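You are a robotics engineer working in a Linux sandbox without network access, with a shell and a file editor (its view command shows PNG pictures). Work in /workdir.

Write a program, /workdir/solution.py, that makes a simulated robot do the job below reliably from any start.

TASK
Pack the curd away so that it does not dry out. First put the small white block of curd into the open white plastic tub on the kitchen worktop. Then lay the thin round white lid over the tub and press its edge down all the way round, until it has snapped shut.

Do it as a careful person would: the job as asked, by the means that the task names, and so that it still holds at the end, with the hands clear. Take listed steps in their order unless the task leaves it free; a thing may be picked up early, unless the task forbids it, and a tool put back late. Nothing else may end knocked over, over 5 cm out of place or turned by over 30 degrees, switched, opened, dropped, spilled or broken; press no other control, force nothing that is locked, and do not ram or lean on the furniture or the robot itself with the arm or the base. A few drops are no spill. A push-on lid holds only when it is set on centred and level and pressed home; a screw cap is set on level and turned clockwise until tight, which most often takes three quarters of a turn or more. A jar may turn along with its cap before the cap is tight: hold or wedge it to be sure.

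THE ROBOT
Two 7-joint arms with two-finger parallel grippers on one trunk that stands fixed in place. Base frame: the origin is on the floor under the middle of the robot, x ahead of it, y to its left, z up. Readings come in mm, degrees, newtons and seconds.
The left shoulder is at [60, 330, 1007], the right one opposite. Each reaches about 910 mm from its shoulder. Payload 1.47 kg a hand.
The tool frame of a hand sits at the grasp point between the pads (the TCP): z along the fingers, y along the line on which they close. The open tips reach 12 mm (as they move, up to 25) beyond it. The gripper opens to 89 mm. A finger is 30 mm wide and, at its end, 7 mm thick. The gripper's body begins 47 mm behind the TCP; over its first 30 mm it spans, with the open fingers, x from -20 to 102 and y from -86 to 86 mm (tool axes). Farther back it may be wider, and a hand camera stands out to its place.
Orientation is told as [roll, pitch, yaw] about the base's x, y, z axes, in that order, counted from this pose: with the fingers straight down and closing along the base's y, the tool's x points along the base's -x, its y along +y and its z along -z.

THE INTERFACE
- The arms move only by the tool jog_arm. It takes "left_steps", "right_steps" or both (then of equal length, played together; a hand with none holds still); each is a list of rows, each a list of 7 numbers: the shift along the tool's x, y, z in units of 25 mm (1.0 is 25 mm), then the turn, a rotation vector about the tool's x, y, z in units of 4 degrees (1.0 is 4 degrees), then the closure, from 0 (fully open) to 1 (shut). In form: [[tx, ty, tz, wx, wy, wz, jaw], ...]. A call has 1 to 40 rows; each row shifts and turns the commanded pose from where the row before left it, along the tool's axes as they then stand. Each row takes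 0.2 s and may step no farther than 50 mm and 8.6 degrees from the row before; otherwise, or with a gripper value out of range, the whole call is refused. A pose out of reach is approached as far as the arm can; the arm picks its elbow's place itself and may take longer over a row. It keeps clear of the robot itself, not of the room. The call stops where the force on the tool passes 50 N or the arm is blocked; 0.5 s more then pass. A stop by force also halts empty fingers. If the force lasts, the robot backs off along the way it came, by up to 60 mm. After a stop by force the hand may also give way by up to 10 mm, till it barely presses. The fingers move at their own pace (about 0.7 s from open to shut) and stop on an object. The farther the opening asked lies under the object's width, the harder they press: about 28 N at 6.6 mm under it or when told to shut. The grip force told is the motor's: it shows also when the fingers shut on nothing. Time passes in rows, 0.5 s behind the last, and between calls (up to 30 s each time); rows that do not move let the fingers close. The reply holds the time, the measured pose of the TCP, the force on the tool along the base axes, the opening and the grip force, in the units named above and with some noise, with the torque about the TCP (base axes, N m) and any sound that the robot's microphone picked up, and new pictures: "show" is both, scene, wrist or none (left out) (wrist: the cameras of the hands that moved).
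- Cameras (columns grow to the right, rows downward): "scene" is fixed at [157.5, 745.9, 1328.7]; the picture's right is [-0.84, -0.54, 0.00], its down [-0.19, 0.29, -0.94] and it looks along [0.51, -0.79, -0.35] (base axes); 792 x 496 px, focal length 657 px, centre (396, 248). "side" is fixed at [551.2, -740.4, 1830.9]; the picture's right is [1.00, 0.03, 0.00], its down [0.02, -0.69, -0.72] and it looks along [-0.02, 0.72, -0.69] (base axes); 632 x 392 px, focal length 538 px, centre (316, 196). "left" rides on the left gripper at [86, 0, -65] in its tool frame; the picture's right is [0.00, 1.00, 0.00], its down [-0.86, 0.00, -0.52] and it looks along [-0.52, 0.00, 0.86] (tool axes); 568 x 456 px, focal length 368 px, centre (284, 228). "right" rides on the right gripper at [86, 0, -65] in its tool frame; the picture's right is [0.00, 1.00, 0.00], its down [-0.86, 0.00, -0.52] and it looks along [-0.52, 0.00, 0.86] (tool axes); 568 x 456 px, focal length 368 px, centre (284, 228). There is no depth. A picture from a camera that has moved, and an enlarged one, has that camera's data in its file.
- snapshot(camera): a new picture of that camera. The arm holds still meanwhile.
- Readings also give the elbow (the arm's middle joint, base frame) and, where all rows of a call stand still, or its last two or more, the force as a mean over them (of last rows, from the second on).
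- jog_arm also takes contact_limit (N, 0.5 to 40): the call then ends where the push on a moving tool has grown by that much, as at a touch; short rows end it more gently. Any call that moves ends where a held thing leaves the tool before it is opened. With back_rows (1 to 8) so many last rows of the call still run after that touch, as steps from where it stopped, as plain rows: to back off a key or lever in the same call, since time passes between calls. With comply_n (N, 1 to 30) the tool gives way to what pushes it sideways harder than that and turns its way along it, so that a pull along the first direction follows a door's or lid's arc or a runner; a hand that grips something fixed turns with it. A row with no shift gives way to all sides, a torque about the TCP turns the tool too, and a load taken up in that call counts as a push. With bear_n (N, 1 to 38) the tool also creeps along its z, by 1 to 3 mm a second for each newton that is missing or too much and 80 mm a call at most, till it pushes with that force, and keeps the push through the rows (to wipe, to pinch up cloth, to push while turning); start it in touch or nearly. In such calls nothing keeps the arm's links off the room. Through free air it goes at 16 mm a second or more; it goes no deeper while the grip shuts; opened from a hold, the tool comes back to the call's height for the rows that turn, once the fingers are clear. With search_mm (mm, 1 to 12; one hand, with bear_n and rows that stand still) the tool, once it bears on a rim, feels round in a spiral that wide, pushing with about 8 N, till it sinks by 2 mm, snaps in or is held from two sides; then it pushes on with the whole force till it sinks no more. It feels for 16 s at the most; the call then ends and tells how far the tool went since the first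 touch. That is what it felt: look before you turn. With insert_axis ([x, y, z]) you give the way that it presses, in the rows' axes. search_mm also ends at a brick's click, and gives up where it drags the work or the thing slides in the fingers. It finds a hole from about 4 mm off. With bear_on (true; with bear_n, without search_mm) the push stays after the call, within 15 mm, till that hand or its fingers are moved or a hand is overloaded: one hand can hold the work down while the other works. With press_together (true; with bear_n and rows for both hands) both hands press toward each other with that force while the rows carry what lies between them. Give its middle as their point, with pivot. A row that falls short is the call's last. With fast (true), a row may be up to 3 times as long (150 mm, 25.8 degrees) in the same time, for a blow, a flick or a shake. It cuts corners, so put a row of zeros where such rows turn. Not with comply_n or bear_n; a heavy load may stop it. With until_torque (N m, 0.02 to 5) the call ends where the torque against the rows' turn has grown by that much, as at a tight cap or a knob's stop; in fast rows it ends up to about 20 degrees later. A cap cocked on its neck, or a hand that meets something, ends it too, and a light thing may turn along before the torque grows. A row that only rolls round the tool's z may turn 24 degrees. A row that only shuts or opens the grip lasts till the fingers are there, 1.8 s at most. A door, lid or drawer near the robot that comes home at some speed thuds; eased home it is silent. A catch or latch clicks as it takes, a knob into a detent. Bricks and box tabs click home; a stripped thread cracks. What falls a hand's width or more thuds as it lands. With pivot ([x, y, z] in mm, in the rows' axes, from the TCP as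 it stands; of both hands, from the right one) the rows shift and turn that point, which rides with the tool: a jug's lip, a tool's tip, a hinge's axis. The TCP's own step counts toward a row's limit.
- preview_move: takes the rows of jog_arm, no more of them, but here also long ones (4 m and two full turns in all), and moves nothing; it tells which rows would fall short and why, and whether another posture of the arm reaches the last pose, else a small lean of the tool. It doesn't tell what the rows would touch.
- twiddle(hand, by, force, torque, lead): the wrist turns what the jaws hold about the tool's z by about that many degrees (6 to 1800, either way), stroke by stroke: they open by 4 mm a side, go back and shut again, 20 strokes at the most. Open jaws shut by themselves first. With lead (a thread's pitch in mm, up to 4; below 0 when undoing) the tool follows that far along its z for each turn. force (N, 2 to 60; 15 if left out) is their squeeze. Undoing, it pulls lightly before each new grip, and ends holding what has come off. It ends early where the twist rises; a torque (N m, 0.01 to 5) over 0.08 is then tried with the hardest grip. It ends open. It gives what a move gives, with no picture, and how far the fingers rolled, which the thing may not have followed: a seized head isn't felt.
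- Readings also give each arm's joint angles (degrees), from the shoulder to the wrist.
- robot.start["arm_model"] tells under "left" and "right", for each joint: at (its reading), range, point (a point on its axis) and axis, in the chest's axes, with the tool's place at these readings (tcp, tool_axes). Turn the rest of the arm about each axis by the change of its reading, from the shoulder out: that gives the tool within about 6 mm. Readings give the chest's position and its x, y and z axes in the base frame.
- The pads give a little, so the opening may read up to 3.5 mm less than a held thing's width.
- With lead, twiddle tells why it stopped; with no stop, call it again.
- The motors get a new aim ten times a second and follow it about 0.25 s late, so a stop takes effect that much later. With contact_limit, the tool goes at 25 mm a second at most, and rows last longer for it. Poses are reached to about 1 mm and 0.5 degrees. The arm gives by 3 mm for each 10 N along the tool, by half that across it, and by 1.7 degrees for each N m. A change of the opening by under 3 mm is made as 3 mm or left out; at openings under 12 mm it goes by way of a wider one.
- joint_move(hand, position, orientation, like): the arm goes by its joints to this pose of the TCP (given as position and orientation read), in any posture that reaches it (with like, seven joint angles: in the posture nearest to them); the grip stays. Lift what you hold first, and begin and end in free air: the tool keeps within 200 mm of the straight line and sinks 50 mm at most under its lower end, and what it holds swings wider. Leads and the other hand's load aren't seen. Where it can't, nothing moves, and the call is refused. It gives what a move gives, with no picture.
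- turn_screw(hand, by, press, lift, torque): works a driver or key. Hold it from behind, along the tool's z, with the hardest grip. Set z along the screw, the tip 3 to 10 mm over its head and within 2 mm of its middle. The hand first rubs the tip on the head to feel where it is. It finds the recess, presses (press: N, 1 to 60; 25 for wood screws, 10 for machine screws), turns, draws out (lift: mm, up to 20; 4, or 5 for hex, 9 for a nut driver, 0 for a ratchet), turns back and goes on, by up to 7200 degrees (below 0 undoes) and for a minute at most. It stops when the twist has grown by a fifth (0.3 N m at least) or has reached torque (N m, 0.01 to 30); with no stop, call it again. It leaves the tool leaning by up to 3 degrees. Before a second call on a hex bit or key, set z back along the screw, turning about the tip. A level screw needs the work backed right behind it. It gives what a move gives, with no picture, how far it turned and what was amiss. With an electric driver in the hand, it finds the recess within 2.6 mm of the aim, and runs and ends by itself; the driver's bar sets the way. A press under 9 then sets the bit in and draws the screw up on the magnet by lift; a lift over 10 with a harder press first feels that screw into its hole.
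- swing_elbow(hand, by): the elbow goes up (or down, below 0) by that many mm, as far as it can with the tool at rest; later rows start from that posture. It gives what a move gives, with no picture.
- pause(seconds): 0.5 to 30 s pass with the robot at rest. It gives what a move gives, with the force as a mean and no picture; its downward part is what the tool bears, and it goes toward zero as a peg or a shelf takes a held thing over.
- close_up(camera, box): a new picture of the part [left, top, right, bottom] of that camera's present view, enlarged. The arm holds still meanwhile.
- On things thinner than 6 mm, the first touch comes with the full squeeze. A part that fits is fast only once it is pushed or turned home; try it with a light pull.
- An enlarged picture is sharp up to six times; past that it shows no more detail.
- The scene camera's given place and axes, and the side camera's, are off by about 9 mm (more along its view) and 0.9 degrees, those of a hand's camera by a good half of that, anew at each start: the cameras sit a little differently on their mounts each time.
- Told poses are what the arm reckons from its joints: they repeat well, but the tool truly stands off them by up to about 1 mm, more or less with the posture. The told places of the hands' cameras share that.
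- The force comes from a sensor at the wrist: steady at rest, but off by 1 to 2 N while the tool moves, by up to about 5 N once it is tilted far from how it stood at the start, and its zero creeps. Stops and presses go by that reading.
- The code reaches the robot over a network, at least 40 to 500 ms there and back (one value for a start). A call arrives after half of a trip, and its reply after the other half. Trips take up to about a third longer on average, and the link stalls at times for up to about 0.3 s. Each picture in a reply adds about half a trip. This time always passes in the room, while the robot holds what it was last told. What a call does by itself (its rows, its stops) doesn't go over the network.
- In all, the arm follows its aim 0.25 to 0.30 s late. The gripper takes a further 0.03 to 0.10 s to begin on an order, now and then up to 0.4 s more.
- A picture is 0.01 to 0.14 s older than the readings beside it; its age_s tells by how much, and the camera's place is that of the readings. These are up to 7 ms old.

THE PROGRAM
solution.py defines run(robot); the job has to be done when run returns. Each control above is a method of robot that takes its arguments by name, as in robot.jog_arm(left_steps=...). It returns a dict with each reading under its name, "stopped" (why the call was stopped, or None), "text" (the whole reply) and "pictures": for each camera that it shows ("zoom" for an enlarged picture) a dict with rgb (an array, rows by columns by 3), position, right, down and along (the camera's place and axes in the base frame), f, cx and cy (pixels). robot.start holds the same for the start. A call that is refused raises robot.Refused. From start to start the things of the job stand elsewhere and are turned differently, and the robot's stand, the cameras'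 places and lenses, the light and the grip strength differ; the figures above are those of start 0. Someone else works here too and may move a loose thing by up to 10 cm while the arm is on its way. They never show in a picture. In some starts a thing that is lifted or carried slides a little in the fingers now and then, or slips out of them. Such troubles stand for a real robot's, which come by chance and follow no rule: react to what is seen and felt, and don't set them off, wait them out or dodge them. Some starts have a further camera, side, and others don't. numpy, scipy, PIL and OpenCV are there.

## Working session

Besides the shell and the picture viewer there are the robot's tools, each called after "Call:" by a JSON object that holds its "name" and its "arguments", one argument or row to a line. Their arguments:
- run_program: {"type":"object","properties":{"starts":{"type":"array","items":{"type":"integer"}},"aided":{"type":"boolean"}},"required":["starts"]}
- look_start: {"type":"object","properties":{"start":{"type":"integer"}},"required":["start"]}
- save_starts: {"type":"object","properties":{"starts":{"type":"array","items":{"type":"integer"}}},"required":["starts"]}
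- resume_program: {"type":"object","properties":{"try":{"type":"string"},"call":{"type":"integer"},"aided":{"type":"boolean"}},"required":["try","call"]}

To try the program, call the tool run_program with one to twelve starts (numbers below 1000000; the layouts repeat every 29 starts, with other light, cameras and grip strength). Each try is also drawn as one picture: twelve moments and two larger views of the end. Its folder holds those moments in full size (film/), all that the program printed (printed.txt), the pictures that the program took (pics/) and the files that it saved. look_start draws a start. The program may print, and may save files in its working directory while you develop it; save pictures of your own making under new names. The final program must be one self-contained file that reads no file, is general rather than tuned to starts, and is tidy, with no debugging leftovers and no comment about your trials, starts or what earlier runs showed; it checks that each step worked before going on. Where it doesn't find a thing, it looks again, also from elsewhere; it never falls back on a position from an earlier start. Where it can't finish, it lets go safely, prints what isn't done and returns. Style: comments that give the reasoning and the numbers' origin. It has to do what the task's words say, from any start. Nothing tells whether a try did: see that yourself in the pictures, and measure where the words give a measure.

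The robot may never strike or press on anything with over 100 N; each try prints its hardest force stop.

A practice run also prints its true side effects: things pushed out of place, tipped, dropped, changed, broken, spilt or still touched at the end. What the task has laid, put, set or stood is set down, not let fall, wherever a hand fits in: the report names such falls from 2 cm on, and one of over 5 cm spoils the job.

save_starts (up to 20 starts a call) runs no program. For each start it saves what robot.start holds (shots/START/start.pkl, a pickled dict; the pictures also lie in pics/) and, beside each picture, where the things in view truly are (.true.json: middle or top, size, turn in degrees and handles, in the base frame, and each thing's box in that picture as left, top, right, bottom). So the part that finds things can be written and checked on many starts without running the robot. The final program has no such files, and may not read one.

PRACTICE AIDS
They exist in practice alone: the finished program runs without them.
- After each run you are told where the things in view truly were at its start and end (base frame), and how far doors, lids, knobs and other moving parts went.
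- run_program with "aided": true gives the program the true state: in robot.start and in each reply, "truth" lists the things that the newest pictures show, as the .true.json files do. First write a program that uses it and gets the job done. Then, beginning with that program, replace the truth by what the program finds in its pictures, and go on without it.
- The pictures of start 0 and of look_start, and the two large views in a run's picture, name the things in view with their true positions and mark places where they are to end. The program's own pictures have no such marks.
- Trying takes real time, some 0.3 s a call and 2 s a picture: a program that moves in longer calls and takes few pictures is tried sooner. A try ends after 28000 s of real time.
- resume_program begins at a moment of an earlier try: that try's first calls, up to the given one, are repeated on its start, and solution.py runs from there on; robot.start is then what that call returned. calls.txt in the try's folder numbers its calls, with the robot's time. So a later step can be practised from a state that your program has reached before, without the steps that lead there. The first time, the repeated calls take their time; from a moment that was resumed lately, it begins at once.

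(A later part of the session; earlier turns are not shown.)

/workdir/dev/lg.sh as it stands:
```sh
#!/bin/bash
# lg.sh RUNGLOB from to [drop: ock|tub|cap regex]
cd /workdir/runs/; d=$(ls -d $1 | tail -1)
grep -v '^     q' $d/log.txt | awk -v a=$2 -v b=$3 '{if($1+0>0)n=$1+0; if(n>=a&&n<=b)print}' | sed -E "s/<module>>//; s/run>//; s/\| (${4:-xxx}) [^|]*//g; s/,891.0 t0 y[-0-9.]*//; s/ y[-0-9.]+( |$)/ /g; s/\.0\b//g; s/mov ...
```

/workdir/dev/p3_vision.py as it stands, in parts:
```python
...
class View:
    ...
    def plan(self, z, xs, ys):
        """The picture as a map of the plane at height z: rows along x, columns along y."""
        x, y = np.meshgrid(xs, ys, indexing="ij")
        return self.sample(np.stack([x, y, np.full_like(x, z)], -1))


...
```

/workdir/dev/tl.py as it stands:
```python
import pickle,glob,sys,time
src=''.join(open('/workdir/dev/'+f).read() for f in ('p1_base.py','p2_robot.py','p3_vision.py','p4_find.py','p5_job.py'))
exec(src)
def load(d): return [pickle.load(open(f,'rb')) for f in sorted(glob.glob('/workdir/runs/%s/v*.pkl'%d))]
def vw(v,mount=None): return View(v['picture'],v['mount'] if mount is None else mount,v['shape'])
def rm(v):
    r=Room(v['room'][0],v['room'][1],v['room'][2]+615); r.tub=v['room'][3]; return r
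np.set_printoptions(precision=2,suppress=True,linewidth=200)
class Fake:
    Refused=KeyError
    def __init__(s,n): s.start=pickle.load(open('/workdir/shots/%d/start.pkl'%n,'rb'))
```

```bash
cd /workdir/dev; ./lg.sh '020*' 22 135 | cut -c1-230
```

```text
22 calibrate>look>picture l t35 p 592.8,158,1103.8 o 0.1,53.2,162.1 F -1,0.4,5.8 w 88.8 ff 0  | ock 701,295,850 t0 | tub 686,129 | cap 630,-100,835 t0 
23 locate>look>transfer l t38 p 654.3,139.4,1131.9 o 0.1,31.4,162.3 F -0.9,0.4,3.4 w 88.8 ff 0  | ock 701,295,850 t0 | tub 686,129 | cap 630,-100,835 t0 
24 locate>look>picture l t38 p 654.3,139.4,1131.9 o 0.1,31.4,162.3 F -0.9,0.4,3.4 w 88.8 ff 0  | ock 701,295,850 t0 | tub 686,129 | cap 630,-100,835 t0 
relief 0.008284359239041805 False
25 locate>look>transfer l t39 p 667.1,298,1030.3 o 0.1,31.1,176.8 F -0.7,0.6,3.6 w 88.8 ff 0.1  | ock 701,295,850 t0 | tub 686,129 | cap 630,-100,835 t0 
26 locate>look>picture l t39 p 667.1,298,1030.3 o 0.1,31.1,176.8 F -0.7,0.6,3.6 w 88.8 ff 0.1  | ock 701,295,850 t0 | tub 686,129 | cap 630,-100,835 t0 
27 pack_curd>take_curd>grip l t41 p 667.3,296.8,1030 o -0.1,31.1,176.7 F -0.4,0.9,3.4 w 82.1 ff 0  | ock 701,295,850 t0 | tub 686,129 | cap 630,-100,835 t0 
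28 pack_curd>take_curd>transfer l t45 p 654.1,293.9,1070.5 o 0.1,-8.3,6.2 F -0.4,0.3,1 w 82.1 ff 0  | ock 701,295,850 t0 | tub 686,129
29 pack_curd>take_curd>transfer l t46 p 686.9,293.2,938.1 o 0.1,-8.1,6.2 F -0.5,0.1,1.1 w 82.1 ff 0  | ock 691,301,850 t0 | tub 686,129 | cap 630,-100,835 t0 
30 take_curd>mv l t47 p 689.1,292.9,916.6 o -0.1,-7.7,5.8 F 0.1,0.5,1 w 82.1 ff 0  | ock 651,325,850 t0 | tub 686,129 | cap 630,-100,835 t0 
31 pack_curd>take_curd>picture l t47 p 689.1,292.9,916.6 o -0.1,-7.7,5.8 F 0.1,0.5,1 w 82.1 ff 0  | ock 651,325,850 t0 | tub 686,129 | cap 630,-100,835 t0 
FAILED the curd is no longer where it was
32 back_off>shift>line l t49 p 680,291.8,986.3 o -0.1,-7.8,5.8 F -0.1,0.2,0.9 w 82.1 ff 0  | ock 651,325,850 t0 | tub 686,129 | cap 630,-100,835 t0 
33 locate>look>transfer l t52 p 646.7,140.6,1132.1 o -0.2,31.2,162.1 F -0.8,0.1,3.7 w 82.1 ff 0  | ock 651,325,850 t0 | tub 686,129 | cap 630,-100,835 t0 
34 locate>look>grip l t54 p 647.1,140.8,1132.2 o -0.2,31.2,162.1 F -0.7,0.2,3.6 w 88.8 ff 0.1  | ock 651,325,850 t0 | tub 686,129 | cap 630,-100,835 t0 
35 locate>look>picture l t54 p 647.1,140.8,1132.2 o -0.2,31.2,162.1 F -0.7,0.2,3.6 w 88.8 ff 0.1  | ock 651,325,850 t0 | tub 686,129 | cap 630,-100,835 t0 
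relief 0.00815160758793354 False
36 locate>look>transfer l t56 p 609,324.2,1029.9 o 0.2,31.3,179.5 F -0.1,0.9,3.5 w 88.8 ff 0.1  | ock 651,325,850 t0 | tub 686,129
37 locate>look>picture l t56 p 609,324.2,1029.9 o 0.2,31.3,179.5 F -0.1,0.9,3.5 w 88.8 ff 0.1  | ock 651,325,850 t0 | tub 686,129
38 pack_curd>take_curd>grip l t59 p 608.8,324.9,1029.9 o 0.2,31.3,179.5 F -0.3,1,3.5 w 82.1 ff 0  | ock 651,325,850 t0 | tub 686,129
39 pack_curd>take_curd>transfer l t61 p 648.9,324.7,939.4 o 0.2,0.2,-81 F 0.1,-0.3,0.4 w 82.1 ff 0.1  | ock 651,325,850 t0 | tub 686,129 | cap 630,-100,835 t0 
40 take_curd>mv l t62 p 648.1,324,916.8 o -0.2,0.1,-81.1 F 0.3,-0.2,0.3 w 82.1 ff 0  | ock 651,325,850 t0 | tub 686,129 | cap 630,-100,835 t0 
41 pack_curd>take_curd>picture l t62 p 648.1,324,916.8 o -0.2,0.1,-81.1 F 0.3,-0.2,0.3 w 82.1 ff 0  | ock 651,325,850 t0 | tub 686,129 | cap 630,-100,835 t0 
42 pack_curd>take_curd>line l t66 p 648.1,324.3,869.2 o -0.2,-0.4,-81.1 F 0.2,-0.3,0.3 w 82.1 ff 0.1  | ock 651,325,850 t0 | tub 686,129 | cap 630,-100,835 t0 
43 pack_curd>take_curd>picture l t66 p 648.1,324.3,869.2 o -0.2,-0.4,-81.1 F 0.2,-0.3,0.3 w 82.1 ff 0.1  | ock 651,325,850 t0 | tub 686,129 | cap 630,-100,835 t0 
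44 pack_curd>take_curd>grip l t68 p 648.1,324.3,869.3 o -0.2,-0.4,-80.8 F 0.3,-0.5,0.1 w 66.7 ff 0.2  | ock 651,325,850 t0 | tub 686,129 | cap 630,-100,835 t0 
45 take_curd>squeeze_curd>grip l t69 p 648.1,324.3,869.3 o -0.2,-0.4,-80.8 F -0.1,-0.2,0.4 w 62.9 ff 0  | ock 651,325,850 t0 | tub 686,129 | cap 630,-100,835 t0 
46 take_curd>squeeze_curd>grip l t70 p 648.1,324.3,869.3 o -0.2,-0.4,-80.8 F 0.1,-0.4,0.3 w 58.9 ff 0  | ock 651,325,850 t0 | tub 686,129 | cap 630,-100,835 t0 
47 take_curd>squeeze_curd>grip l t72 p 648.2,324.3,869.4 o -0.1,-0.4,-80.8 F 0.5,-0.2,0.7 w 54 ff 0.6  | ock 649,325,850 t0 | tub 686,129 | cap 630,-100,835 t0 
48 take_curd>squeeze_curd>grip l t74 p 647.8,324.2,869.1 o -0.2,-0.4,-80.8 F 0,0.1,0.1 w 50.5 ff 0.4 STOP | ock 648,325,850 t0 | tub 686,129 | cap 630,-100,835 t0 
   >> ['stopped in row 3 (left hand): the held thing left the tool; the commanded pose is now the measured one']
49 take_curd>squeeze_curd>grip l t75 p 648,324,869.9 o -0.2,-0.5,-80.8 F 0.5,-0.7,1.9 w 45.9 ff 2.7  | ock 648,325,850 t0 | tub 686,129 | cap 630,-100,835 t0 
50 take_curd>squeeze_curd>grip l t76 p 648.1,323.7,868.5 o -0.2,-0.4,-80.8 F 0.1,-0.2,-0.2 w 50 ff 0.2  | ock 648,325,850 t0 | tub 686,129 | cap 630,-100,835 t0 
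51 take_curd>squeeze_curd>grip l t78 p 648.2,323.6,868.7 o -0.1,-0.5,-80.8 F 0.3,0,0.4 w 45.6 ff 7.5 STOP | ock 648,325,850 t0 | tub 686,129 | cap 630,-100,835 t0 
   >> ['stopped in row 3 (left hand): the held thing left the tool; the commanded pose is now the measured one']
52 take_curd>mv l t79 p 648.1,324.4,884.4 o -0.2,-0.5,-80.9 F 0,-0.4,0.2 w 44 ff 0.1 STOP | ock 649,322,850 t0 | tub 686,129 | cap 630,-100,835 t0 
   >> ['stopped in row 5 (left hand): the held thing left the tool; the commanded pose is now the measured one']
FAILED the left hand did not get where it was sent
53 back_off>shift>line l t81 p 648.5,325.2,954.5 o -0.2,-0.5,-80.9 F 0.2,0,0.3 w 44 ff 0.1  | ock 649,322,850 t0 | tub 686,129 | cap 630,-100,835 t0 
54 locate>look>transfer l t84 p 647.2,140.6,1132.3 o -0.2,31.3,161.9 F -0.6,0.4,3.6 w 44 ff 0.1  | ock 649,322,850 t0 | tub 686,129 | cap 630,-100,835 t0 
55 locate>look>grip l t86 p 647.2,140.9,1132.2 o -0.2,31.3,162 F -0.5,0.3,3.6 w 88.8 ff 0.1  | ock 649,322,850 t0 | tub 686,129 | cap 630,-100,835 t0 
56 locate>look>picture l t86 p 647.2,140.9,1132.2 o -0.2,31.3,162 F -0.5,0.3,3.6 w 88.8 ff 0.1  | ock 649,322,850 t0 | tub 686,129 | cap 630,-100,835 t0 
relief 0.008536644279956818 False
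57 locate>look>transfer l t87 p 608.7,325.4,1029.4 o 0.1,31.3,179.5 F -0.5,1,3.2 w 88.8 ff 0.1  | ock 649,322,850 t0 | tub 686,129
58 locate>look>picture l t87 p 608.7,325.4,1029.4 o 0.1,31.3,179.5 F -0.5,1,3.2 w 88.8 ff 0.1  | ock 649,322,850 t0 | tub 686,129
59 pack_curd>take_curd>grip l t89 p 608.8,325.2,1029.8 o -0.1,31.2,179.3 F -0.3,1.1,3.2 w 81.5 ff 0  | ock 649,322,850 t0 | tub 686,129
60 pack_curd>take_curd>transfer l t91 p 647.5,321.9,939 o -0.1,0.1,-81.1 F 0.5,0.1,0 w 82.1 ff 0.2  | ock 649,322,850 t0 | tub 686,129 | cap 630,-100,835 t0 
61 take_curd>mv l t92 p 646.5,321.5,917.2 o -0.1,0.1,-81.2 F 0.2,0,0.3 w 81.5 ff 0  | ock 649,322,850 t0 | tub 686,129 | cap 630,-100,835 t0 
62 pack_curd>take_curd>picture l t92 p 646.5,321.5,917.2 o -0.1,0.1,-81.2 F 0.2,0,0.3 w 81.5 ff 0  | ock 649,322,850 t0 | tub 686,129 | cap 630,-100,835 t0 
63 pack_curd>take_curd>line l t97 p 647.2,321.7,869.7 o 0,-0.4,-80.7 F 0.1,0,0.6 w 81.5 ff 0  | ock 649,322,850 t0 | tub 686,129 | cap 630,-100,835 t0 
64 pack_curd>take_curd>picture l t97 p 647.2,321.7,869.7 o 0,-0.4,-80.7 F 0.1,0,0.6 w 81.5 ff 0  | ock 649,322,850 t0 | tub 686,129 | cap 630,-100,835 t0 
65 pack_curd>take_curd>grip l t98 p 647.1,321.6,869.7 o 0.5,-0.3,-80.7 F 0.2,-0.1,0.7 w 67.5 ff 0.1  | ock 649,322,850 t0 | tub 686,129 | cap 630,-100,835 t0 
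66 take_curd>squeeze_curd>grip l t100 p 647.1,321.6,869.7 o 0.5,-0.3,-80.7 F 0,0,0.4 w 62.9 ff 0  | ock 649,322,850 t0 | tub 686,129 | cap 630,-100,835 t0 
67 take_curd>squeeze_curd>grip l t101 p 647.1,321.6,869.7 o 0.5,-0.3,-80.7 F 0.3,0,0.4 w 58.9 ff 0.2  | ock 649,322,850 t0 | tub 686,129 | cap 630,-100,835 t0 
68 take_curd>squeeze_curd>grip l t102 p 647.1,321.6,869.7 o 0.5,-0.3,-80.7 F 0,-0.1,0.7 w 53.7 ff 0  | ock 649,322,850 t0 | tub 686,129 | cap 630,-100,835 t0 
69 take_curd>squeeze_curd>grip l t104 p 647.2,321.6,869.8 o 0.6,-0.3,-80.7 F 0.5,0,0.7 w 50 ff 0.7  | ock 648,322,850 t0 | tub 686,129 | cap 630,-100,835 t0 
70 take_curd>squeeze_curd>grip l t105 p 647.6,321.5,869.6 o 0.1,-0.4,-80.6 F 0.4,-0.1,1.7 w 45.6 ff 1.6  | ock 648,322,850 t0 | tub 686,129 | cap 630,-100,835 t0 
71 take_curd>squeeze_curd>grip l t106 p 647.6,321.5,869.6 o 0.1,-0.4,-80.7 F 0.1,0.1,0.7 w 48.3 ff 0  | ock 648,322,850 t0 | tub 686,129 | cap 630,-100,835 t0 
72 take_curd>squeeze_curd>grip l t108 p 647.2,321.3,869.8 o 0.2,-0.4,-80.7 F 0.2,0,0.3 w 45.1 ff 0.5 STOP | ock 647,322,850 t0 | tub 686,129 | cap 630,-100,835 t0 
   >> ['stopped in row 3 (left hand): the held thing left the tool; the commanded pose is now the measured one']
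73 take_curd>squeeze_curd>grip l t109 p 647.4,320.9,870.9 o 0.3,-0.5,-80.7 F 0.5,0.1,1.2 w 40.5 ff 5.3  | ock 648,322,850 t0 | tub 686,129 | cap 630,-100,835 t0 
74 take_curd>mv l t110 p 646.5,322,883.3 o 0.3,-0.5,-80.7 F -0.4,-0.1,-0.8 w 40 ff 5  | ock 647,323,862 t0 | tub 686,129 | cap 630,-100,835 t0 
75 take_curd>mv l t113 p 647.5,322,997.9 o 0.3,-0.6,-80.7 F 0,-0.1,0.6 w 38.3 ff 0.1 STOP | ock 634,316,850 t0 | tub 686,129
   >> ['stopped in row 9 (left hand): the held thing left the tool; the commanded pose is now the measured one']
FAILED the left hand did not get where it was sent
76 back_off>shift>line l t114 p 646.9,322.4,1067.5 o 0.2,-0.5,-80.7 F 0.1,0,0.2 w 38.3 ff 0.1  | ock 634,316,850 t0 | tub 686,129
77 locate>look>transfer l t117 p 646.7,140.3,1132.3 o 0.1,31.3,161.9 F -1.1,0.6,3.6 w 38.3 ff 0.2  | ock 634,316,850 t0 | tub 686,129 | cap 630,-100,835 t0 
78 locate>look>grip l t119 p 646.8,140.6,1132.2 o 0.1,31.3,161.9 F -0.7,0.1,3.4 w 88.3 ff 0  | ock 634,316,850 t0 | tub 686,129 | cap 630,-100,835 t0 
79 locate>look>picture l t119 p 646.8,140.6,1132.2 o 0.1,31.3,161.9 F -0.7,0.1,3.4 w 88.3 ff 0  | ock 634,316,850 t0 | tub 686,129 | cap 630,-100,835 t0 
relief 0.008599339053034782 False
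80 locate>look>transfer l t121 p 607.5,321.6,1029.7 o 0,31.1,179.3 F -0.7,0.6,3.3 w 88.3 ff 0  | ock 634,316,850 t0 | tub 686,129
81 locate>look>picture l t121 p 607.5,321.6,1029.7 o 0,31.1,179.3 F -0.7,0.6,3.3 w 88.3 ff 0  | ock 634,316,850 t0 | tub 686,129
82 pack_curd>take_curd>grip l t124 p 607.2,322.7,1029.6 o 0,31.1,179.3 F -0.6,0.7,3.5 w 81.5 ff 0.1  | ock 634,316,850 t0 | tub 686,129
83 pack_curd>take_curd>transfer l t126 p 632.2,316.1,939.9 o 0,-0.1,81 F 0.2,0,0.4 w 81.5 ff 0.1  | ock 634,316,850 t0 | tub 686,129 | cap 630,-100,835 t0 
84 take_curd>mv l t127 p 631.2,316.2,916.5 o 0.1,-0.1,81.1 F 0,-0.1,0 w 81.5 ff 0.1  | ock 634,316,850 t0 | tub 686,129 | cap 630,-100,835 t0 
85 pack_curd>take_curd>picture l t127 p 631.2,316.2,916.5 o 0.1,-0.1,81.1 F 0,-0.1,0 w 81.5 ff 0.1  | ock 634,316,850 t0 | tub 686,129 | cap 630,-100,835 t0 
86 pack_curd>take_curd>line l t131 p 631,316.1,868.2 o -0.2,0.4,81.1 F -0.3,-0.2,0.2 w 81.5 ff 0  | ock 634,316,850 t0 | tub 686,129 | cap 630,-100,835 t0 
87 pack_curd>take_curd>picture l t131 p 631,316.1,868.2 o -0.2,0.4,81.1 F -0.3,-0.2,0.2 w 81.5 ff 0  | ock 634,316,850 t0 | tub 686,129 | cap 630,-100,835 t0 
88 pack_curd>take_curd>grip l t133 p 631,316.1,868.2 o -0.2,0.4,80.9 F 0,-0.1,0.3 w 67.5 ff 0.1  | ock 634,316,850 t0 | tub 686,129 | cap 630,-100,835 t0 
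89 take_curd>squeeze_curd>grip l t134 p 631,316.1,868.2 o -0.2,0.4,80.9 F -0.1,0.1,0.4 w 62.4 ff 0  | ock 634,316,850 t0 | tub 686,129 | cap 630,-100,835 t0 
90 take_curd>squeeze_curd>grip l t135 p 631,316.1,868.2 o -0.2,0.4,80.9 F 0.1,-0.2,0.5 w 58.3 ff 0.1  | ock 634,316,850 t0 | tub 686,129 | cap 630,-100,835 t0 
91 take_curd>squeeze_curd>grip l t137 p 631,316.1,868.2 o -0.2,0.4,80.9 F -0.1,0,0.2 w 53.2 ff 0.1  | ock 634,316,850 t0 | tub 686,129 | cap 630,-100,835 t0 
92 take_curd>squeeze_curd>grip l t138 p 631,316.1,868.3 o -0.2,0.4,80.9 F 0.2,-0.3,0.7 w 49.7 ff 0.1  | ock 632,317,850 t0 | tub 686,129 | cap 630,-100,835 t0 
93 take_curd>squeeze_curd>grip l t140 p 631,316.1,868.6 o -0.2,0.4,80.9 F -0.2,0,1.2 w 45.1 ff 1.2  | ock 632,317,850 t0 | tub 686,129 | cap 630,-100,835 t0 
94 take_curd>squeeze_curd>grip l t141 p 631,315.9,869 o -0.2,0.4,80.8 F 0,-0.2,1.4 w 41.6 ff 3.5  | ock 632,317,850 t0 | tub 686,129 | cap 630,-100,835 t0 
95 take_curd>mv l t143 p 632.3,316.5,883.4 o -0.2,0.4,80.9 F 0.3,-0.1,-1 w 41.6 ff 3.1  | ock 632,317,864 t0 | tub 686,129 | cap 630,-100,835 t0 
96 take_curd>mv l t145 p 631.3,316.4,1026.8 o -0.2,0.4,80.8 F 0.1,-0.2,-1 w 41.6 ff 2.8  | ock 632,317,1008 t0 | tub 686,129
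97 pack_curd>lower_curd>transfer l t147 p 684.3,127.5,1025.9 o 0.1,0,80.8 F -0.3,0.2,-0.9 w 41.6 ff 2.4  | ock 684,128,1007 t1 | tub 686,129 | cap 630,-100,835 t0 
98 pack_curd>lower_curd>line l t149 p 685.5,128.6,1003.9 o 0.1,0.1,80.9 F 0.3,-0.1,-0.9 w 41.6 ff 3  | ock 686,129,985 t1 | tub 686,129 | cap 630,-100,835 t0 
99 pack_curd>lower_curd>picture l t149 p 685.5,128.6,1003.9 o 0.1,0.1,80.9 F 0.3,-0.1,-0.9 w 41.6 ff 3  | ock 686,129,985 t1 | tub 686,129 | cap 630,-100,835 t0 
rim [-0.18098464 -0.07921107] 0.6583333333333333 0.9977523088785333
100 pack_curd>lower_curd>line l t152 p 684.8,127.1,949.7 o -0.2,-0.2,80.9 F 0.1,0.3,-0.8 w 41.6 ff 2.4  | ock 685,128,931 t1 | tub 686,129 | cap 630,-100,835 t0 
101 pack_curd>lower_curd>picture l t152 p 684.8,127.1,949.7 o -0.2,-0.2,80.9 F 0.1,0.3,-0.8 w 41.6 ff 2.4  | ock 685,128,931 t1 | tub 686,129 | cap 630,-100,835 t0 
rim [0.0649216  0.22979986] 0.6333333333333333 1.0008132284663358
102 pack_curd>lower_curd>line l t155 p 685.9,128.1,915 o -0.2,-0.2,80.9 F -0.2,-0.2,-0.7 w 41.6 ff 3.3  | ock 686,129,890 t2 | tub 686,129 | cap 630,-100,835 t0 
103 pack_curd>lower_curd>grip l t156 p 686,128.5,914.9 o -0.1,-0.1,80.6 F 0,-0.2,0 w 44.3 ff 0  | ock 671,128,854 t0 | tub 686,129 | cap 630,-100,835 t0 
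104 pack_curd>lower_curd>grip l t157 p 686,128.6,914.9 o -0.1,-0.1,80.6 F 0.2,0.1,0 w 47.5 ff 0.1  | ock 671,128,854 t0 | tub 686,129 | cap 630,-100,835 t0 
105 pack_curd>lower_curd>grip l t158 p 686,128.6,914.9 o -0.1,-0.1,80.6 F 0.2,-0.1,0.1 w 50.5 ff 0.1  | ock 671,128,854 t0 | tub 686,129 | cap 630,-100,835 t0 
106 lower_curd>mv l t160 p 683.8,128.1,1026.4 o -0.1,-0.1,80.6 F 0,0.1,0.3 w 50.5 ff 0  | ock 671,128,854 t0 | tub 686,129 | cap 630,-100,835 t0 
107 locate>look>transfer l t163 p 647.3,140.2,1132.3 o 0.1,31.2,162.4 F -0.7,0.3,3.5 w 50.5 ff 0.1  | ock 671,128,854 t0 | tub 686,129 | cap 630,-100,835 t0 
108 locate>look>grip l t164 p 647.4,140.2,1132.5 o 0.1,31.2,162.3 F -0.9,0.4,3.7 w 88.3 ff 0  | ock 671,128,854 t0 | tub 686,129 | cap 630,-100,835 t0 
109 locate>look>picture l t164 p 647.4,140.2,1132.5 o 0.1,31.2,162.3 F -0.9,0.4,3.7 w 88.3 ff 0  | ock 671,128,854 t0 | tub 686,129 | cap 630,-100,835 t0 
relief 0.08109850436449051 False
110 close_tub>look>transfer l t165 p 647.2,140.4,1132.3 o 0.1,31.1,162.3 F -0.7,0.1,3.5 w 88.3 ff 0.1  | ock 671,128,854 t0 | tub 686,129 | cap 630,-100,835 t0 
111 close_tub>look>picture l t165 p 647.2,140.4,1132.3 o 0.1,31.1,162.3 F -0.7,0.1,3.5 w 88.3 ff 0.1  | ock 671,128,854 t0 | tub 686,129 | cap 630,-100,835 t0 
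on tub [-0.47806174  0.2091677 ] 0.9916666666666667 0.9328982139898475 False
112 locate>look>transfer l t166 p 647,141,1132.1 o 0.1,31.2,162.3 F -0.7,0.3,3.4 w 88.3 ff 0.1  | ock 671,128,854 t0 | tub 686,129 | cap 630,-100,835 t0 
113 locate>look>picture l t166 p 647,141,1132.1 o 0.1,31.2,162.3 F -0.7,0.3,3.4 w 88.3 ff 0.1  | ock 671,128,854 t0 | tub 686,129 | cap 630,-100,835 t0 
114 locate>park>transfer l t168 p 399.9,450.6,1190.2 o 0.2,20.3,-179.8 F -0.6,0.8,2.3 w 88.3 ff 0  | ock 671,128,854 t0 | tub 686,129
115 locate>look>transfer r t170 p 596.6,-114.9,1019.4 o 0.2,30.9,-158.1 F 0.4,-0.3,-0.3 w 88.8 ff 0.1  | ock 671,128,854 t0 | tub 686,129 | cap 630,-100,835 t0 
116 locate>look>picture r t170 p 596.6,-114.9,1019.4 o 0.2,30.9,-158.1 F 0.4,-0.3,-0.3 w 88.8 ff 0.1  | ock 671,128,854 t0 | tub 686,129 | cap 630,-100,835 t0 
117 close_tub>draw_lid_to_edge>grip r t172 p 596.8,-115.2,1019.7 o 0.2,31,-158.2 F 0.4,-0.3,-0.1 w 40 ff 0.1  | ock 671,128,854 t0 | tub 686,129 | cap 630,-100,835 t0 
118 close_tub>draw_lid_to_edge>transfer r t176 p 641.3,-100,915.2 o -0.1,-8.1,0 F 0.5,0.1,-0.2 w 40 ff 0.1  | ock 671,128,854 t0 | tub 686,129 | cap 630,-100,835 t0 
119 draw_lid_to_edge>mv r t177 p 641.5,-100.4,875.7 o -0.1,-8.1,-0.1 F 0.4,0.2,-0.2 w 40 ff 0.1  | ock 671,128,854 t0 | tub 686,129 | cap 630,-100,835 t0 
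120 close_tub>draw_lid_to_edge>line r t179 p 641.7,-99,865.5 o 0.1,-8,-0.1 F 0.4,0.2,0 w 40.5 ff 0.1 STOP | ock 671,128,854 t0 | tub 686,129 | cap 630,-100,835 t0 
121 draw_lid_to_edge>shift>line r t183 p 565.9,-98.9,865.3 o 0.2,-8.5,-0.1 F 2.9,-0.1,6.1 w 40.5 ff 0.2  | ock 671,128,854 t0 | tub 686,129 | cap 565,-98,835 t0 
122 draw_lid_to_edge>shift>line r t185 p 563.4,-99.1,915.9 o 0,-7.8,0 F 0.5,0.1,-0.2 w 40 ff 0.1  | ock 671,128,854 t0 | tub 686,129 | cap 564,-98,835 t0 
123 locate>look>transfer r t188 p 592.8,-114.9,1019.7 o -0.2,31,-158 F 0.4,-0.1,-0.2 w 40 ff 0.2  | ock 671,128,854 t0 | tub 686,129 | cap 564,-98,835 t0 
124 locate>look>grip r t190 p 592.8,-115.1,1019.7 o -0.2,31,-158 F 0.5,-0.3,-0.1 w 88.8 ff 0  | ock 671,128,854 t0 | tub 686,129 | cap 564,-98,835 t0 
125 locate>look>picture r t190 p 592.8,-115.1,1019.7 o -0.2,31,-158 F 0.5,-0.3,-0.1 w 88.8 ff 0  | ock 671,128,854 t0 | tub 686,129 | cap 564,-98,835 t0 
126 locate>look>transfer r t191 p 526.2,-114.5,1019.4 o -0.2,31.2,-155.5 F 0.5,-0.3,-0.1 w 88.8 ff 0.1  | ock 671,128,854 t0 | tub 686,129 | cap 564,-98,835 t0 
127 locate>look>picture r t191 p 526.2,-114.5,1019.4 o -0.2,31.2,-155.5 F 0.5,-0.3,-0.1 w 88.8 ff 0.1  | ock 671,128,854 t0 | tub 686,129 | cap 564,-98,835 t0 
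128 close_tub>pinch_lid>grip r t193 p 526.9,-114.8,1019.8 o -0.3,31.1,-155.6 F 0.5,0,0 w 34.3 ff 0.2  | ock 671,128,854 t0 | tub 686,129 | cap 564,-98,835 t0 
129 close_tub>pinch_lid>transfer r t196 p 428.1,-98.1,834.4 o 90,0,-90.2 F 0.4,0,-0.2 w 34.3 ff 0.2  | ock 671,128,854 t0 | tub 686,129 | cap 564,-98,835 t0 
130 close_tub>pinch_lid>line r t199 p 479.1,-98.3,834.8 o 90.1,-0.1,-89.8 F 0.4,-0.1,-0.1 w 34.3 ff 0.1  | ock 671,128,854 t0 | tub 686,129 | cap 564,-98,835 t0 
131 pinch_lid>mv r t200 p 477.8,-97.6,835 o 90.1,-0.1,-89.8 F 0.3,-0.2,-0.2 w 34.3 ff 0.1  | ock 671,128,854 t0 | tub 686,129 | cap 564,-98,835 t0 
132 close_tub>pinch_lid>grip r t202 p 477.8,-97.6,835 o 90.1,-0.1,-89.8 F 0.5,-0.1,0 w 9.7 ff 21.7  | ock 671,128,854 t0 | tub 686,129 | cap 564,-98,835 t0 
133 pinch_lid>mv r t204 p 478.6,-98.2,859.9 o 89.9,0.4,-90.3 F 0.3,-0.1,-0.3 w 9.7 ff 21.6  | ock 671,128,854 t0 | tub 686,129 | cap 565,-100,859 t1 
134 pinch_lid>mv r t206 p 478,-98.1,992.6 o 90.1,-0.1,-89.8 F 0.3,-0.3,-0.4 w 9.7 ff 21.9  | ock 671,128,854 t0 | tub 686,129 | cap 564,-99,990 t2 
135 locate>look>transfer l t208 p 647.6,141.9,1132.7 o 0,31.1,162.4 F -0.8,0.6,3.6 w 88.3 ff 0.1  | ock 671,128,854 t0 | tub 686,129 | cap 564,-99,990 t2 
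```

View /workdir/runs/020_start6/film.png

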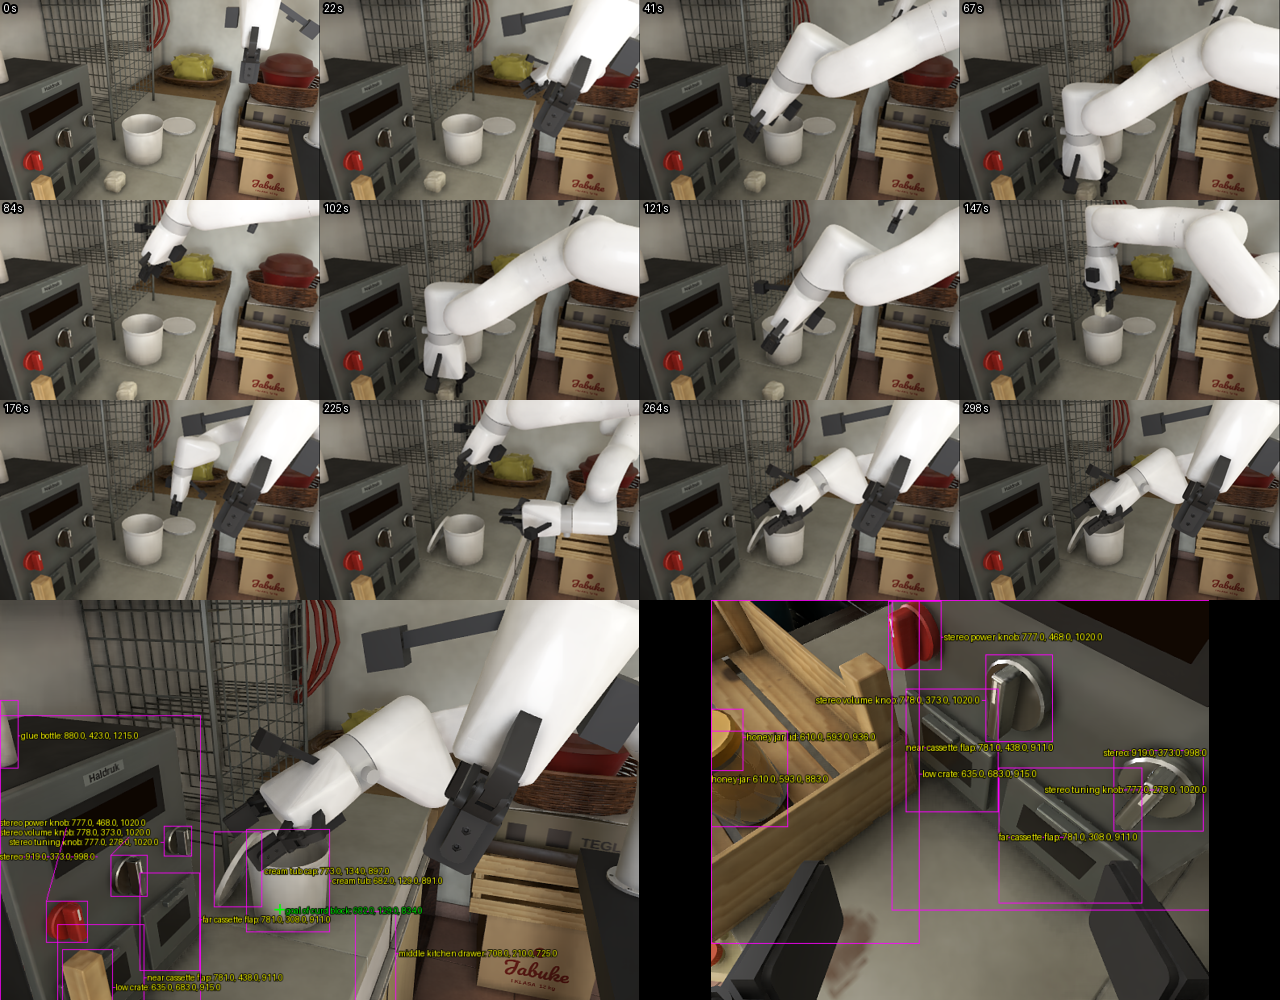

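```bash
cd /workdir/dev; ./lg.sh '020*' 136 152 ock| cut -c1-200; grep -h "squeeze_curd" ../runs/01[2-9]*/log.txt | sed -E 's/.*(w [0-9.]+ ff [0-9.]+ ?(STOP)?).*/\1/' | tr '\n' ';' | fold -w 220
```

```text
136 locate>look>picture l t208 p 647.6,141.9,1132.7 o 0,31.1,162.4 F -0.8,0.6,3.6 w 88.3 ff 0.1  | tub 686,129 | cap 564,-99,990 t2 
137 lay_lid>mv r t213 p 599.6,128.9,991.2 o 89.7,-0.2,-89.9 F 0.4,-0.2,-0.3 w 9.7 ff 21.6  | tub 686,129 | cap 686,128,987 t3 
138 lay_lid>mv r t215 p 599.8,128.5,974.5 o 90.1,-0.1,-89.9 F 0.4,-0.1,-0.2 w 9.7 ff 22.1  | tub 686,129 | cap 686,128,971 t3 
139 lay_lid>watch_lid>picture l t215 p 647.6,141.6,1132.6 o 0,31.1,162.3 F -0.7,0.6,3.5 w 88.3 ff 0  | tub 686,129 | cap 686,128,971 t3 
watch [-1.60263119 -1.1560596 ] 0.9166666666666666 0.9696408633962017 tub [ 2.62987793 -8.5860193 ] 0.30833333333333335
140 lay_lid>mv r t216 p 606.8,129.7,982.1 o 82.8,0.4,-90.4 F 0.4,-0.1,-0.4 w 9.7 ff 22.1  | tub 686,129 | cap 692,128,968 t10 
141 lay_lid>mv r t218 p 606.7,130,972.8 o 83.3,-0.1,-90 F 0.3,-0.1,1 w 9.7 ff 21.6  | tub 686,129 | cap 692,129,960 t9 
142 lay_lid>watch_lid>picture l t218 p 647.6,141.6,1132.7 o 0,31.1,162.3 F -0.5,0.6,3.8 w 88.3 ff 0.1  | tub 686,129 | cap 692,129,960 t9 
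watch [-3.56733843 -1.34040493] 0.9083333333333333 0.9674159686036135 tub [10.21500841 -1.57116533] 0.39166666666666666
143 close_tub>lay_lid>grip r t219 p 606.6,130.2,972.4 o 83.4,-0.1,-89.9 F 0.3,0.3,2.4 w 15.7 ff 0  | tub 686,129 | cap 692,129,960 t9 
144 close_tub>lay_lid>picture l t219 p 647.5,141.6,1132.6 o 0,31.1,162.3 F -0.6,0.3,3.3 w 88.3 ff 0.1  | tub 686,129 | cap 692,129,960 t9 
145 lay_lid>shift>line r t223 p 576.7,129.2,972.2 o 83.3,-0.1,-89.9 F 0.6,0,-0.4 w 15.7 ff 0  | tub 682,129 | cap 773,134,897 t65 
146 close_tub>lay_lid>picture l t223 p 647.6,141.6,1132.6 o 0,31.1,162.3 F -0.7,0.5,3.7 w 88.3 ff 0.1  | tub 682,129 | cap 773,134,897 t65 
147 lay_lid>shift>line r t224 p 536.6,128.9,1002.5 o 83.3,-0.1,-89.9 F 0.6,-0.2,-0.1 w 15.7 ff 0  | tub 682,129 | cap 773,134,897 t65 
148 close_tub>look>transfer l t226 p 646.8,140.1,1131.5 o 0,31,162.3 F -0.5,0.6,3.5 w 88.3 ff 0.1  | tub 682,129 | cap 773,134,897 t65 
149 close_tub>look>picture l t226 p 646.8,140.1,1131.5 o 0,31,162.3 F -0.5,0.6,3.5 w 88.3 ff 0.1  | tub 682,129 | cap 773,134,897 t65 
on tub [-4.80354829  0.23280354] 0.8333333333333334 0.93311745831713 False
150 locate>park>transfer r t229 p 399.5,-450.4,1189.7 o -0.2,20,-180 F 0.5,0.1,-0.2 w 15.7 ff 0  | tub 682,129 | cap 773,134,897 t65 
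151 locate>look>transfer l t230 p 646.8,140.2,1131.6 o 0,31,162.3 F -0.5,0.7,3.9 w 88.3 ff 0  | tub 682,129 | cap 773,134,897 t65 
152 locate>look>picture l t230 p 646.8,140.2,1131.6 o 0,31,162.3 F -0.5,0.7,3.9 w 88.3 ff 0  | tub 682,129 | cap 773,134,897 t65 
w 62.9 ff 0.0 ;w 58.1 ff 0.1 ;w 54.0 ff 0.0 ;w 49.7 ff 1.4 ;w 46.4 ff 3.3 ;w 50.0 ff 1.3 ;w 46.7 ff 4.8 STOP;
```

```bash
cd /workdir/dev; grep -E "^(4[2-9]|5[0-2]|6[5-9]|7[0-5]) " ../runs/020_start6/log.txt | sed -E 's/^([0-9]+) [^ ]+ l (t[0-9]+) .* F ([^ ]+) (w [0-9.]+ ff [0-9.]+ ?(STOP)?) *\| (ock [^|]*).*/\1 \2 F \3 \4 \6/' ; sed -n 48,53p ../runs/020_start6/calls.txt | cut -c1-250; python3 - <<'E'
exec(open('tl.py').read())
for n in (43,64,87,109):
    v=pickle.load(open('/workdir/runs/020_start6/v%03d.pkl'%n,'rb')); print(n,v['truth']['curd block'])
E
```

```text
42 t66 F 0.2,-0.3,0.3 w 82.1 ff 0.1  ock 651.0,325.0,850.0 t0 y95.0 
43 t66 F 0.2,-0.3,0.3 w 82.1 ff 0.1  ock 651.0,325.0,850.0 t0 y95.0 
44 t68 F 0.3,-0.5,0.1 w 66.7 ff 0.2  ock 651.0,325.0,850.0 t0 y95.0 
45 t69 F -0.1,-0.2,0.4 w 62.9 ff 0.0  ock 651.0,325.0,850.0 t0 y95.0 
46 t70 F 0.1,-0.4,0.3 w 58.9 ff 0.0  ock 651.0,325.0,850.0 t0 y95.0 
47 t72 F 0.5,-0.2,0.7 w 54.0 ff 0.6  ock 649.0,325.0,850.0 t0 y95.0 
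48 t74 F 0.0,0.1,0.1 w 50.5 ff 0.4 STOP ock 648.0,325.0,850.0 t0 y96.0 
49 t75 F 0.5,-0.7,1.9 w 45.9 ff 2.7  ock 648.0,325.0,850.0 t0 y96.0 
50 t76 F 0.1,-0.2,-0.2 w 50.0 ff 0.2  ock 648.0,325.0,850.0 t0 y96.0 
51 t78 F 0.3,0.0,0.4 w 45.6 ff 7.5 STOP ock 648.0,325.0,850.0 t0 y96.0 
52 t79 F 0.0,-0.4,0.2 w 44.0 ff 0.1 STOP ock 649.0,322.0,850.0 t0 y99.0 
65 t98 F 0.2,-0.1,0.7 w 67.5 ff 0.1  ock 649.0,322.0,850.0 t0 y99.0 
66 t100 F 0.0,0.0,0.4 w 62.9 ff 0.0  ock 649.0,322.0,850.0 t0 y99.0 
67 t101 F 0.3,0.0,0.4 w 58.9 ff 0.2  ock 649.0,322.0,850.0 t0 y99.0 
68 t102 F 0.0,-0.1,0.7 w 53.7 ff 0.0  ock 649.0,322.0,850.0 t0 y99.0 
69 t104 F 0.5,0.0,0.7 w 50.0 ff 0.7  ock 648.0,322.0,850.0 t0 y99.0 
70 t105 F 0.4,-0.1,1.7 w 45.6 ff 1.6  ock 648.0,322.0,850.0 t0 y99.0 
71 t106 F 0.1,0.1,0.7 w 48.3 ff 0.0  ock 648.0,322.0,850.0 t0 y99.0 
72 t108 F 0.2,0.0,0.3 w 45.1 ff 0.5 STOP ock 647.0,322.0,850.0 t0 y99.0 
73 t109 F 0.5,0.1,1.2 w 40.5 ff 5.3  ock 648.0,322.0,850.0 t0 y99.0 
74 t110 F -0.4,-0.1,-0.8 w 40.0 ff 5.0  ock 647.0,323.0,862.0 t0 y99.0 
75 t113 F 0.0,-0.1,0.6 w 38.3 ff 0.1 STOP ock 634.0,316.0,850.0 t0 y80.0 
48 73.6 s jog_arm
49 75.0 s jog_arm
50 76.1 s jog_arm
51 77.9 s jog_arm
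52 79.3 s jog_arm
53 81.0 s jog_arm
43 {'name': 'curd block', 'centre': [651.0, 325.0, 850.0], 'size': [55.0, 52.0, 40.0], 'yaw': 95.0, 'tilt': 0, 'foot_top_z': [830.0, 870.0]}
64 {'name': 'curd block', 'centre': [649.0, 322.0, 850.0], 'size': [55.0, 52.0, 40.0], 'yaw': 99.0, 'tilt': 0, 'foot_top_z': [830.0, 870.0]}
87 {'name': 'curd block', 'centre': [634.0, 316.0, 850.0], 'size': [55.0, 52.0, 40.0], 'yaw': 80.0, 'tilt': 0, 'foot_top_z': [830.0, 870.0]}
109 {'name': 'curd block', 'centre': [671.0, 128.0, 854.0], 'size': [55.0, 52.0, 40.0], 'yaw': 68.0, 'tilt': 0, 'foot_top_z': [834.0, 874.0]}
```

```bash
cd /workdir/dev; tail -n 40 e5.py e6.py e7.py | cut -c1-200; ls ../runs/020_start6/ ../runs/020_start6/pics | head -40 | tr '\n' ' '
```

```text
==> e5.py <==
def run(robot):
    b=Bot(robot)
    hd=10;u=level(hd)[:,2]
    C=np.array([687,129,0.])
    b.grip('right',0,show='scene')
    for d in (84,80,78,76,74,72,71,70,69):
        b.go(right=(C-u*(d+24.2)+[0,0,950],level(hd)),step=3,hold=1)
    b.go(right=(C-u*120+[0,0,956],level(hd)),step=10,show='wrist')
    p,_=b.pose('right')
    b.go(right=(p-u*100+[0,-100,100],level(hd)),show='scene')
    b.jaw['left']=1
    b.go(left=([630,129,1050],ori(0,0,0)))
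    b.go(left=([622,129,995],ori(0,0,0)))
    b.go(left=([622,129,960],ori(0,0,0)),step=2,contact_limit=3)
    for f in (5,10,15,20,30):
        p,R=b.pose('left')
        b.go(left=(p,R),hold=8,bear_n=f)

==> e6.py <==
def run(robot):
    b=Bot(robot); b.watch=('cream tub cap',)
    b.jaw['left']=1
    b.snap('scene')
    C=np.array([689,129,0.])
    for a in (180,135,90,45,0,-45,-90,-135,180):
        q=C+64*np.array([np.cos(np.radians(a)),np.sin(np.radians(a)),0])
        R=ori(0,-15,0); t=R[:,2]*24
        b.go(left=(q-t+[0,0,972],R))
        b.go(left=(q-t+[0,0,950],R),step=3,contact_limit=3)
        p,R=b.pose('left')
        b.go(left=(p,R),hold=6,bear_n=25)
        b.go(left=(p+[0,0,12],R))

==> e7.py <==
def run(robot):
    b=Bot(robot); b.watch=('cream tub cap',)
    b.jaw['left']=1
    r=robot.snapshot(camera='scene')
    R=ori(0,-15,0); t=R@np.array([14,0,24.])
    for a in (180,135,90,45,0,-45,-90,-135,180):
        C=np.array(truth(r,'cream tub cap')['centre'])*[1,1,0]
        q=C+55*np.array([np.cos(np.radians(a)),np.sin(np.radians(a)),0])
        b.go(left=(q-t+[0,0,970],R),hold=1)
        b.go(left=(q-t+[0,0,925],R),step=2,contact_limit=25)
        p,_=b.pose('left')
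        r=b.go(left=(p+[0,0,45],R),step=15)
    C=np.array(truth(r,'cream tub cap')['centre'])*[1,1,0]
    b.grip('left',89)
    t=R@np.array([14,0,12.])
    b.go(left=(C-t+[0,0,970],R),hold=1)
    b.go(left=(C-t+[0,0,945],R),step=2,contact_limit=2)
    for f in (4,7,10,13,16,20,25):
        p,_=b.pose('left')
        b.go(left=(p,None),hold=6,bear_n=f)
../runs/020_start6/: calls.txt film film.png log.txt pics printed.txt solution.py v002.pkl v004.pkl v007.pkl v009.pkl v011.pkl v013.pkl v016.pkl v018.pkl v020.pkl v022.pkl v024.pkl v026.pkl v031.pkl v035.pkl v037.pkl v041.pkl v043.pkl v056.pkl v058.pkl v062.pkl v064.pkl v079.pkl v081.pkl v085.pkl v087.pkl v099.pkl v101.pkl v109.pkl v111.pkl v113.pkl v116.pkl v125.pkl 
```

```bash
cd /workdir/dev; cat e4.py | cut -c1-200; python3 - <<'E'
exec(open('tl.py').read())
ims=[]
for n in (37,58,81,43,64,87):
    v=pickle.load(open('/workdir/runs/020_start6/v%03d.pkl'%n,'rb')); V=vw(v); c=v['truth']['curd block']['centre']
    if n in (37,58,81):
        im=V.plan(855,c[0]+np.arange(-50,50,.25),c[1]+np.arange(-50,50,.25))
    else: im=cv2.resize(v['picture']['rgb'][56:,84:484].astype(np.float32),(400,400))
    ims.append(np.nan_to_num(im).clip(0,255).astype(np.uint8))
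cv2.imwrite('/tmp/a.png',np.vstack([np.hstack(ims[:3]),np.hstack(ims[3:])])[...,::-1])
E
```

```text
def run(robot):
    b=Bot(robot)
    hd=10;u=level(hd)[:,2]
    p,R=b.pose('right')
    b.jaw['right']=jaw(14)
    b.go(right=(p+[0,0,2.5],R),hold=3,show='both')
    p,R=b.pose('right')
    b.go(right=(p-u*25,R),step=3,show='both')
    b.go(right=(p-u*60+[0,0,-9],level(hd)),step=10,show='both')
    b.go(right=(p-u*150+[0,-100,100],level(hd)),show='both')
    b.jaw['left']=1
    b.go(left=([630,129,1050],ori(0,0,0)))
    b.go(left=([622,129,995],ori(0,0,0)))
    b.go(left=([622,129,960],ori(0,0,0)),step=2,contact_limit=3,show='both')
    for f in (5,10,15,20,30):
        p,R=b.pose('left')
        b.go(left=(p,R),hold=8,bear_n=f,show='scene')
```

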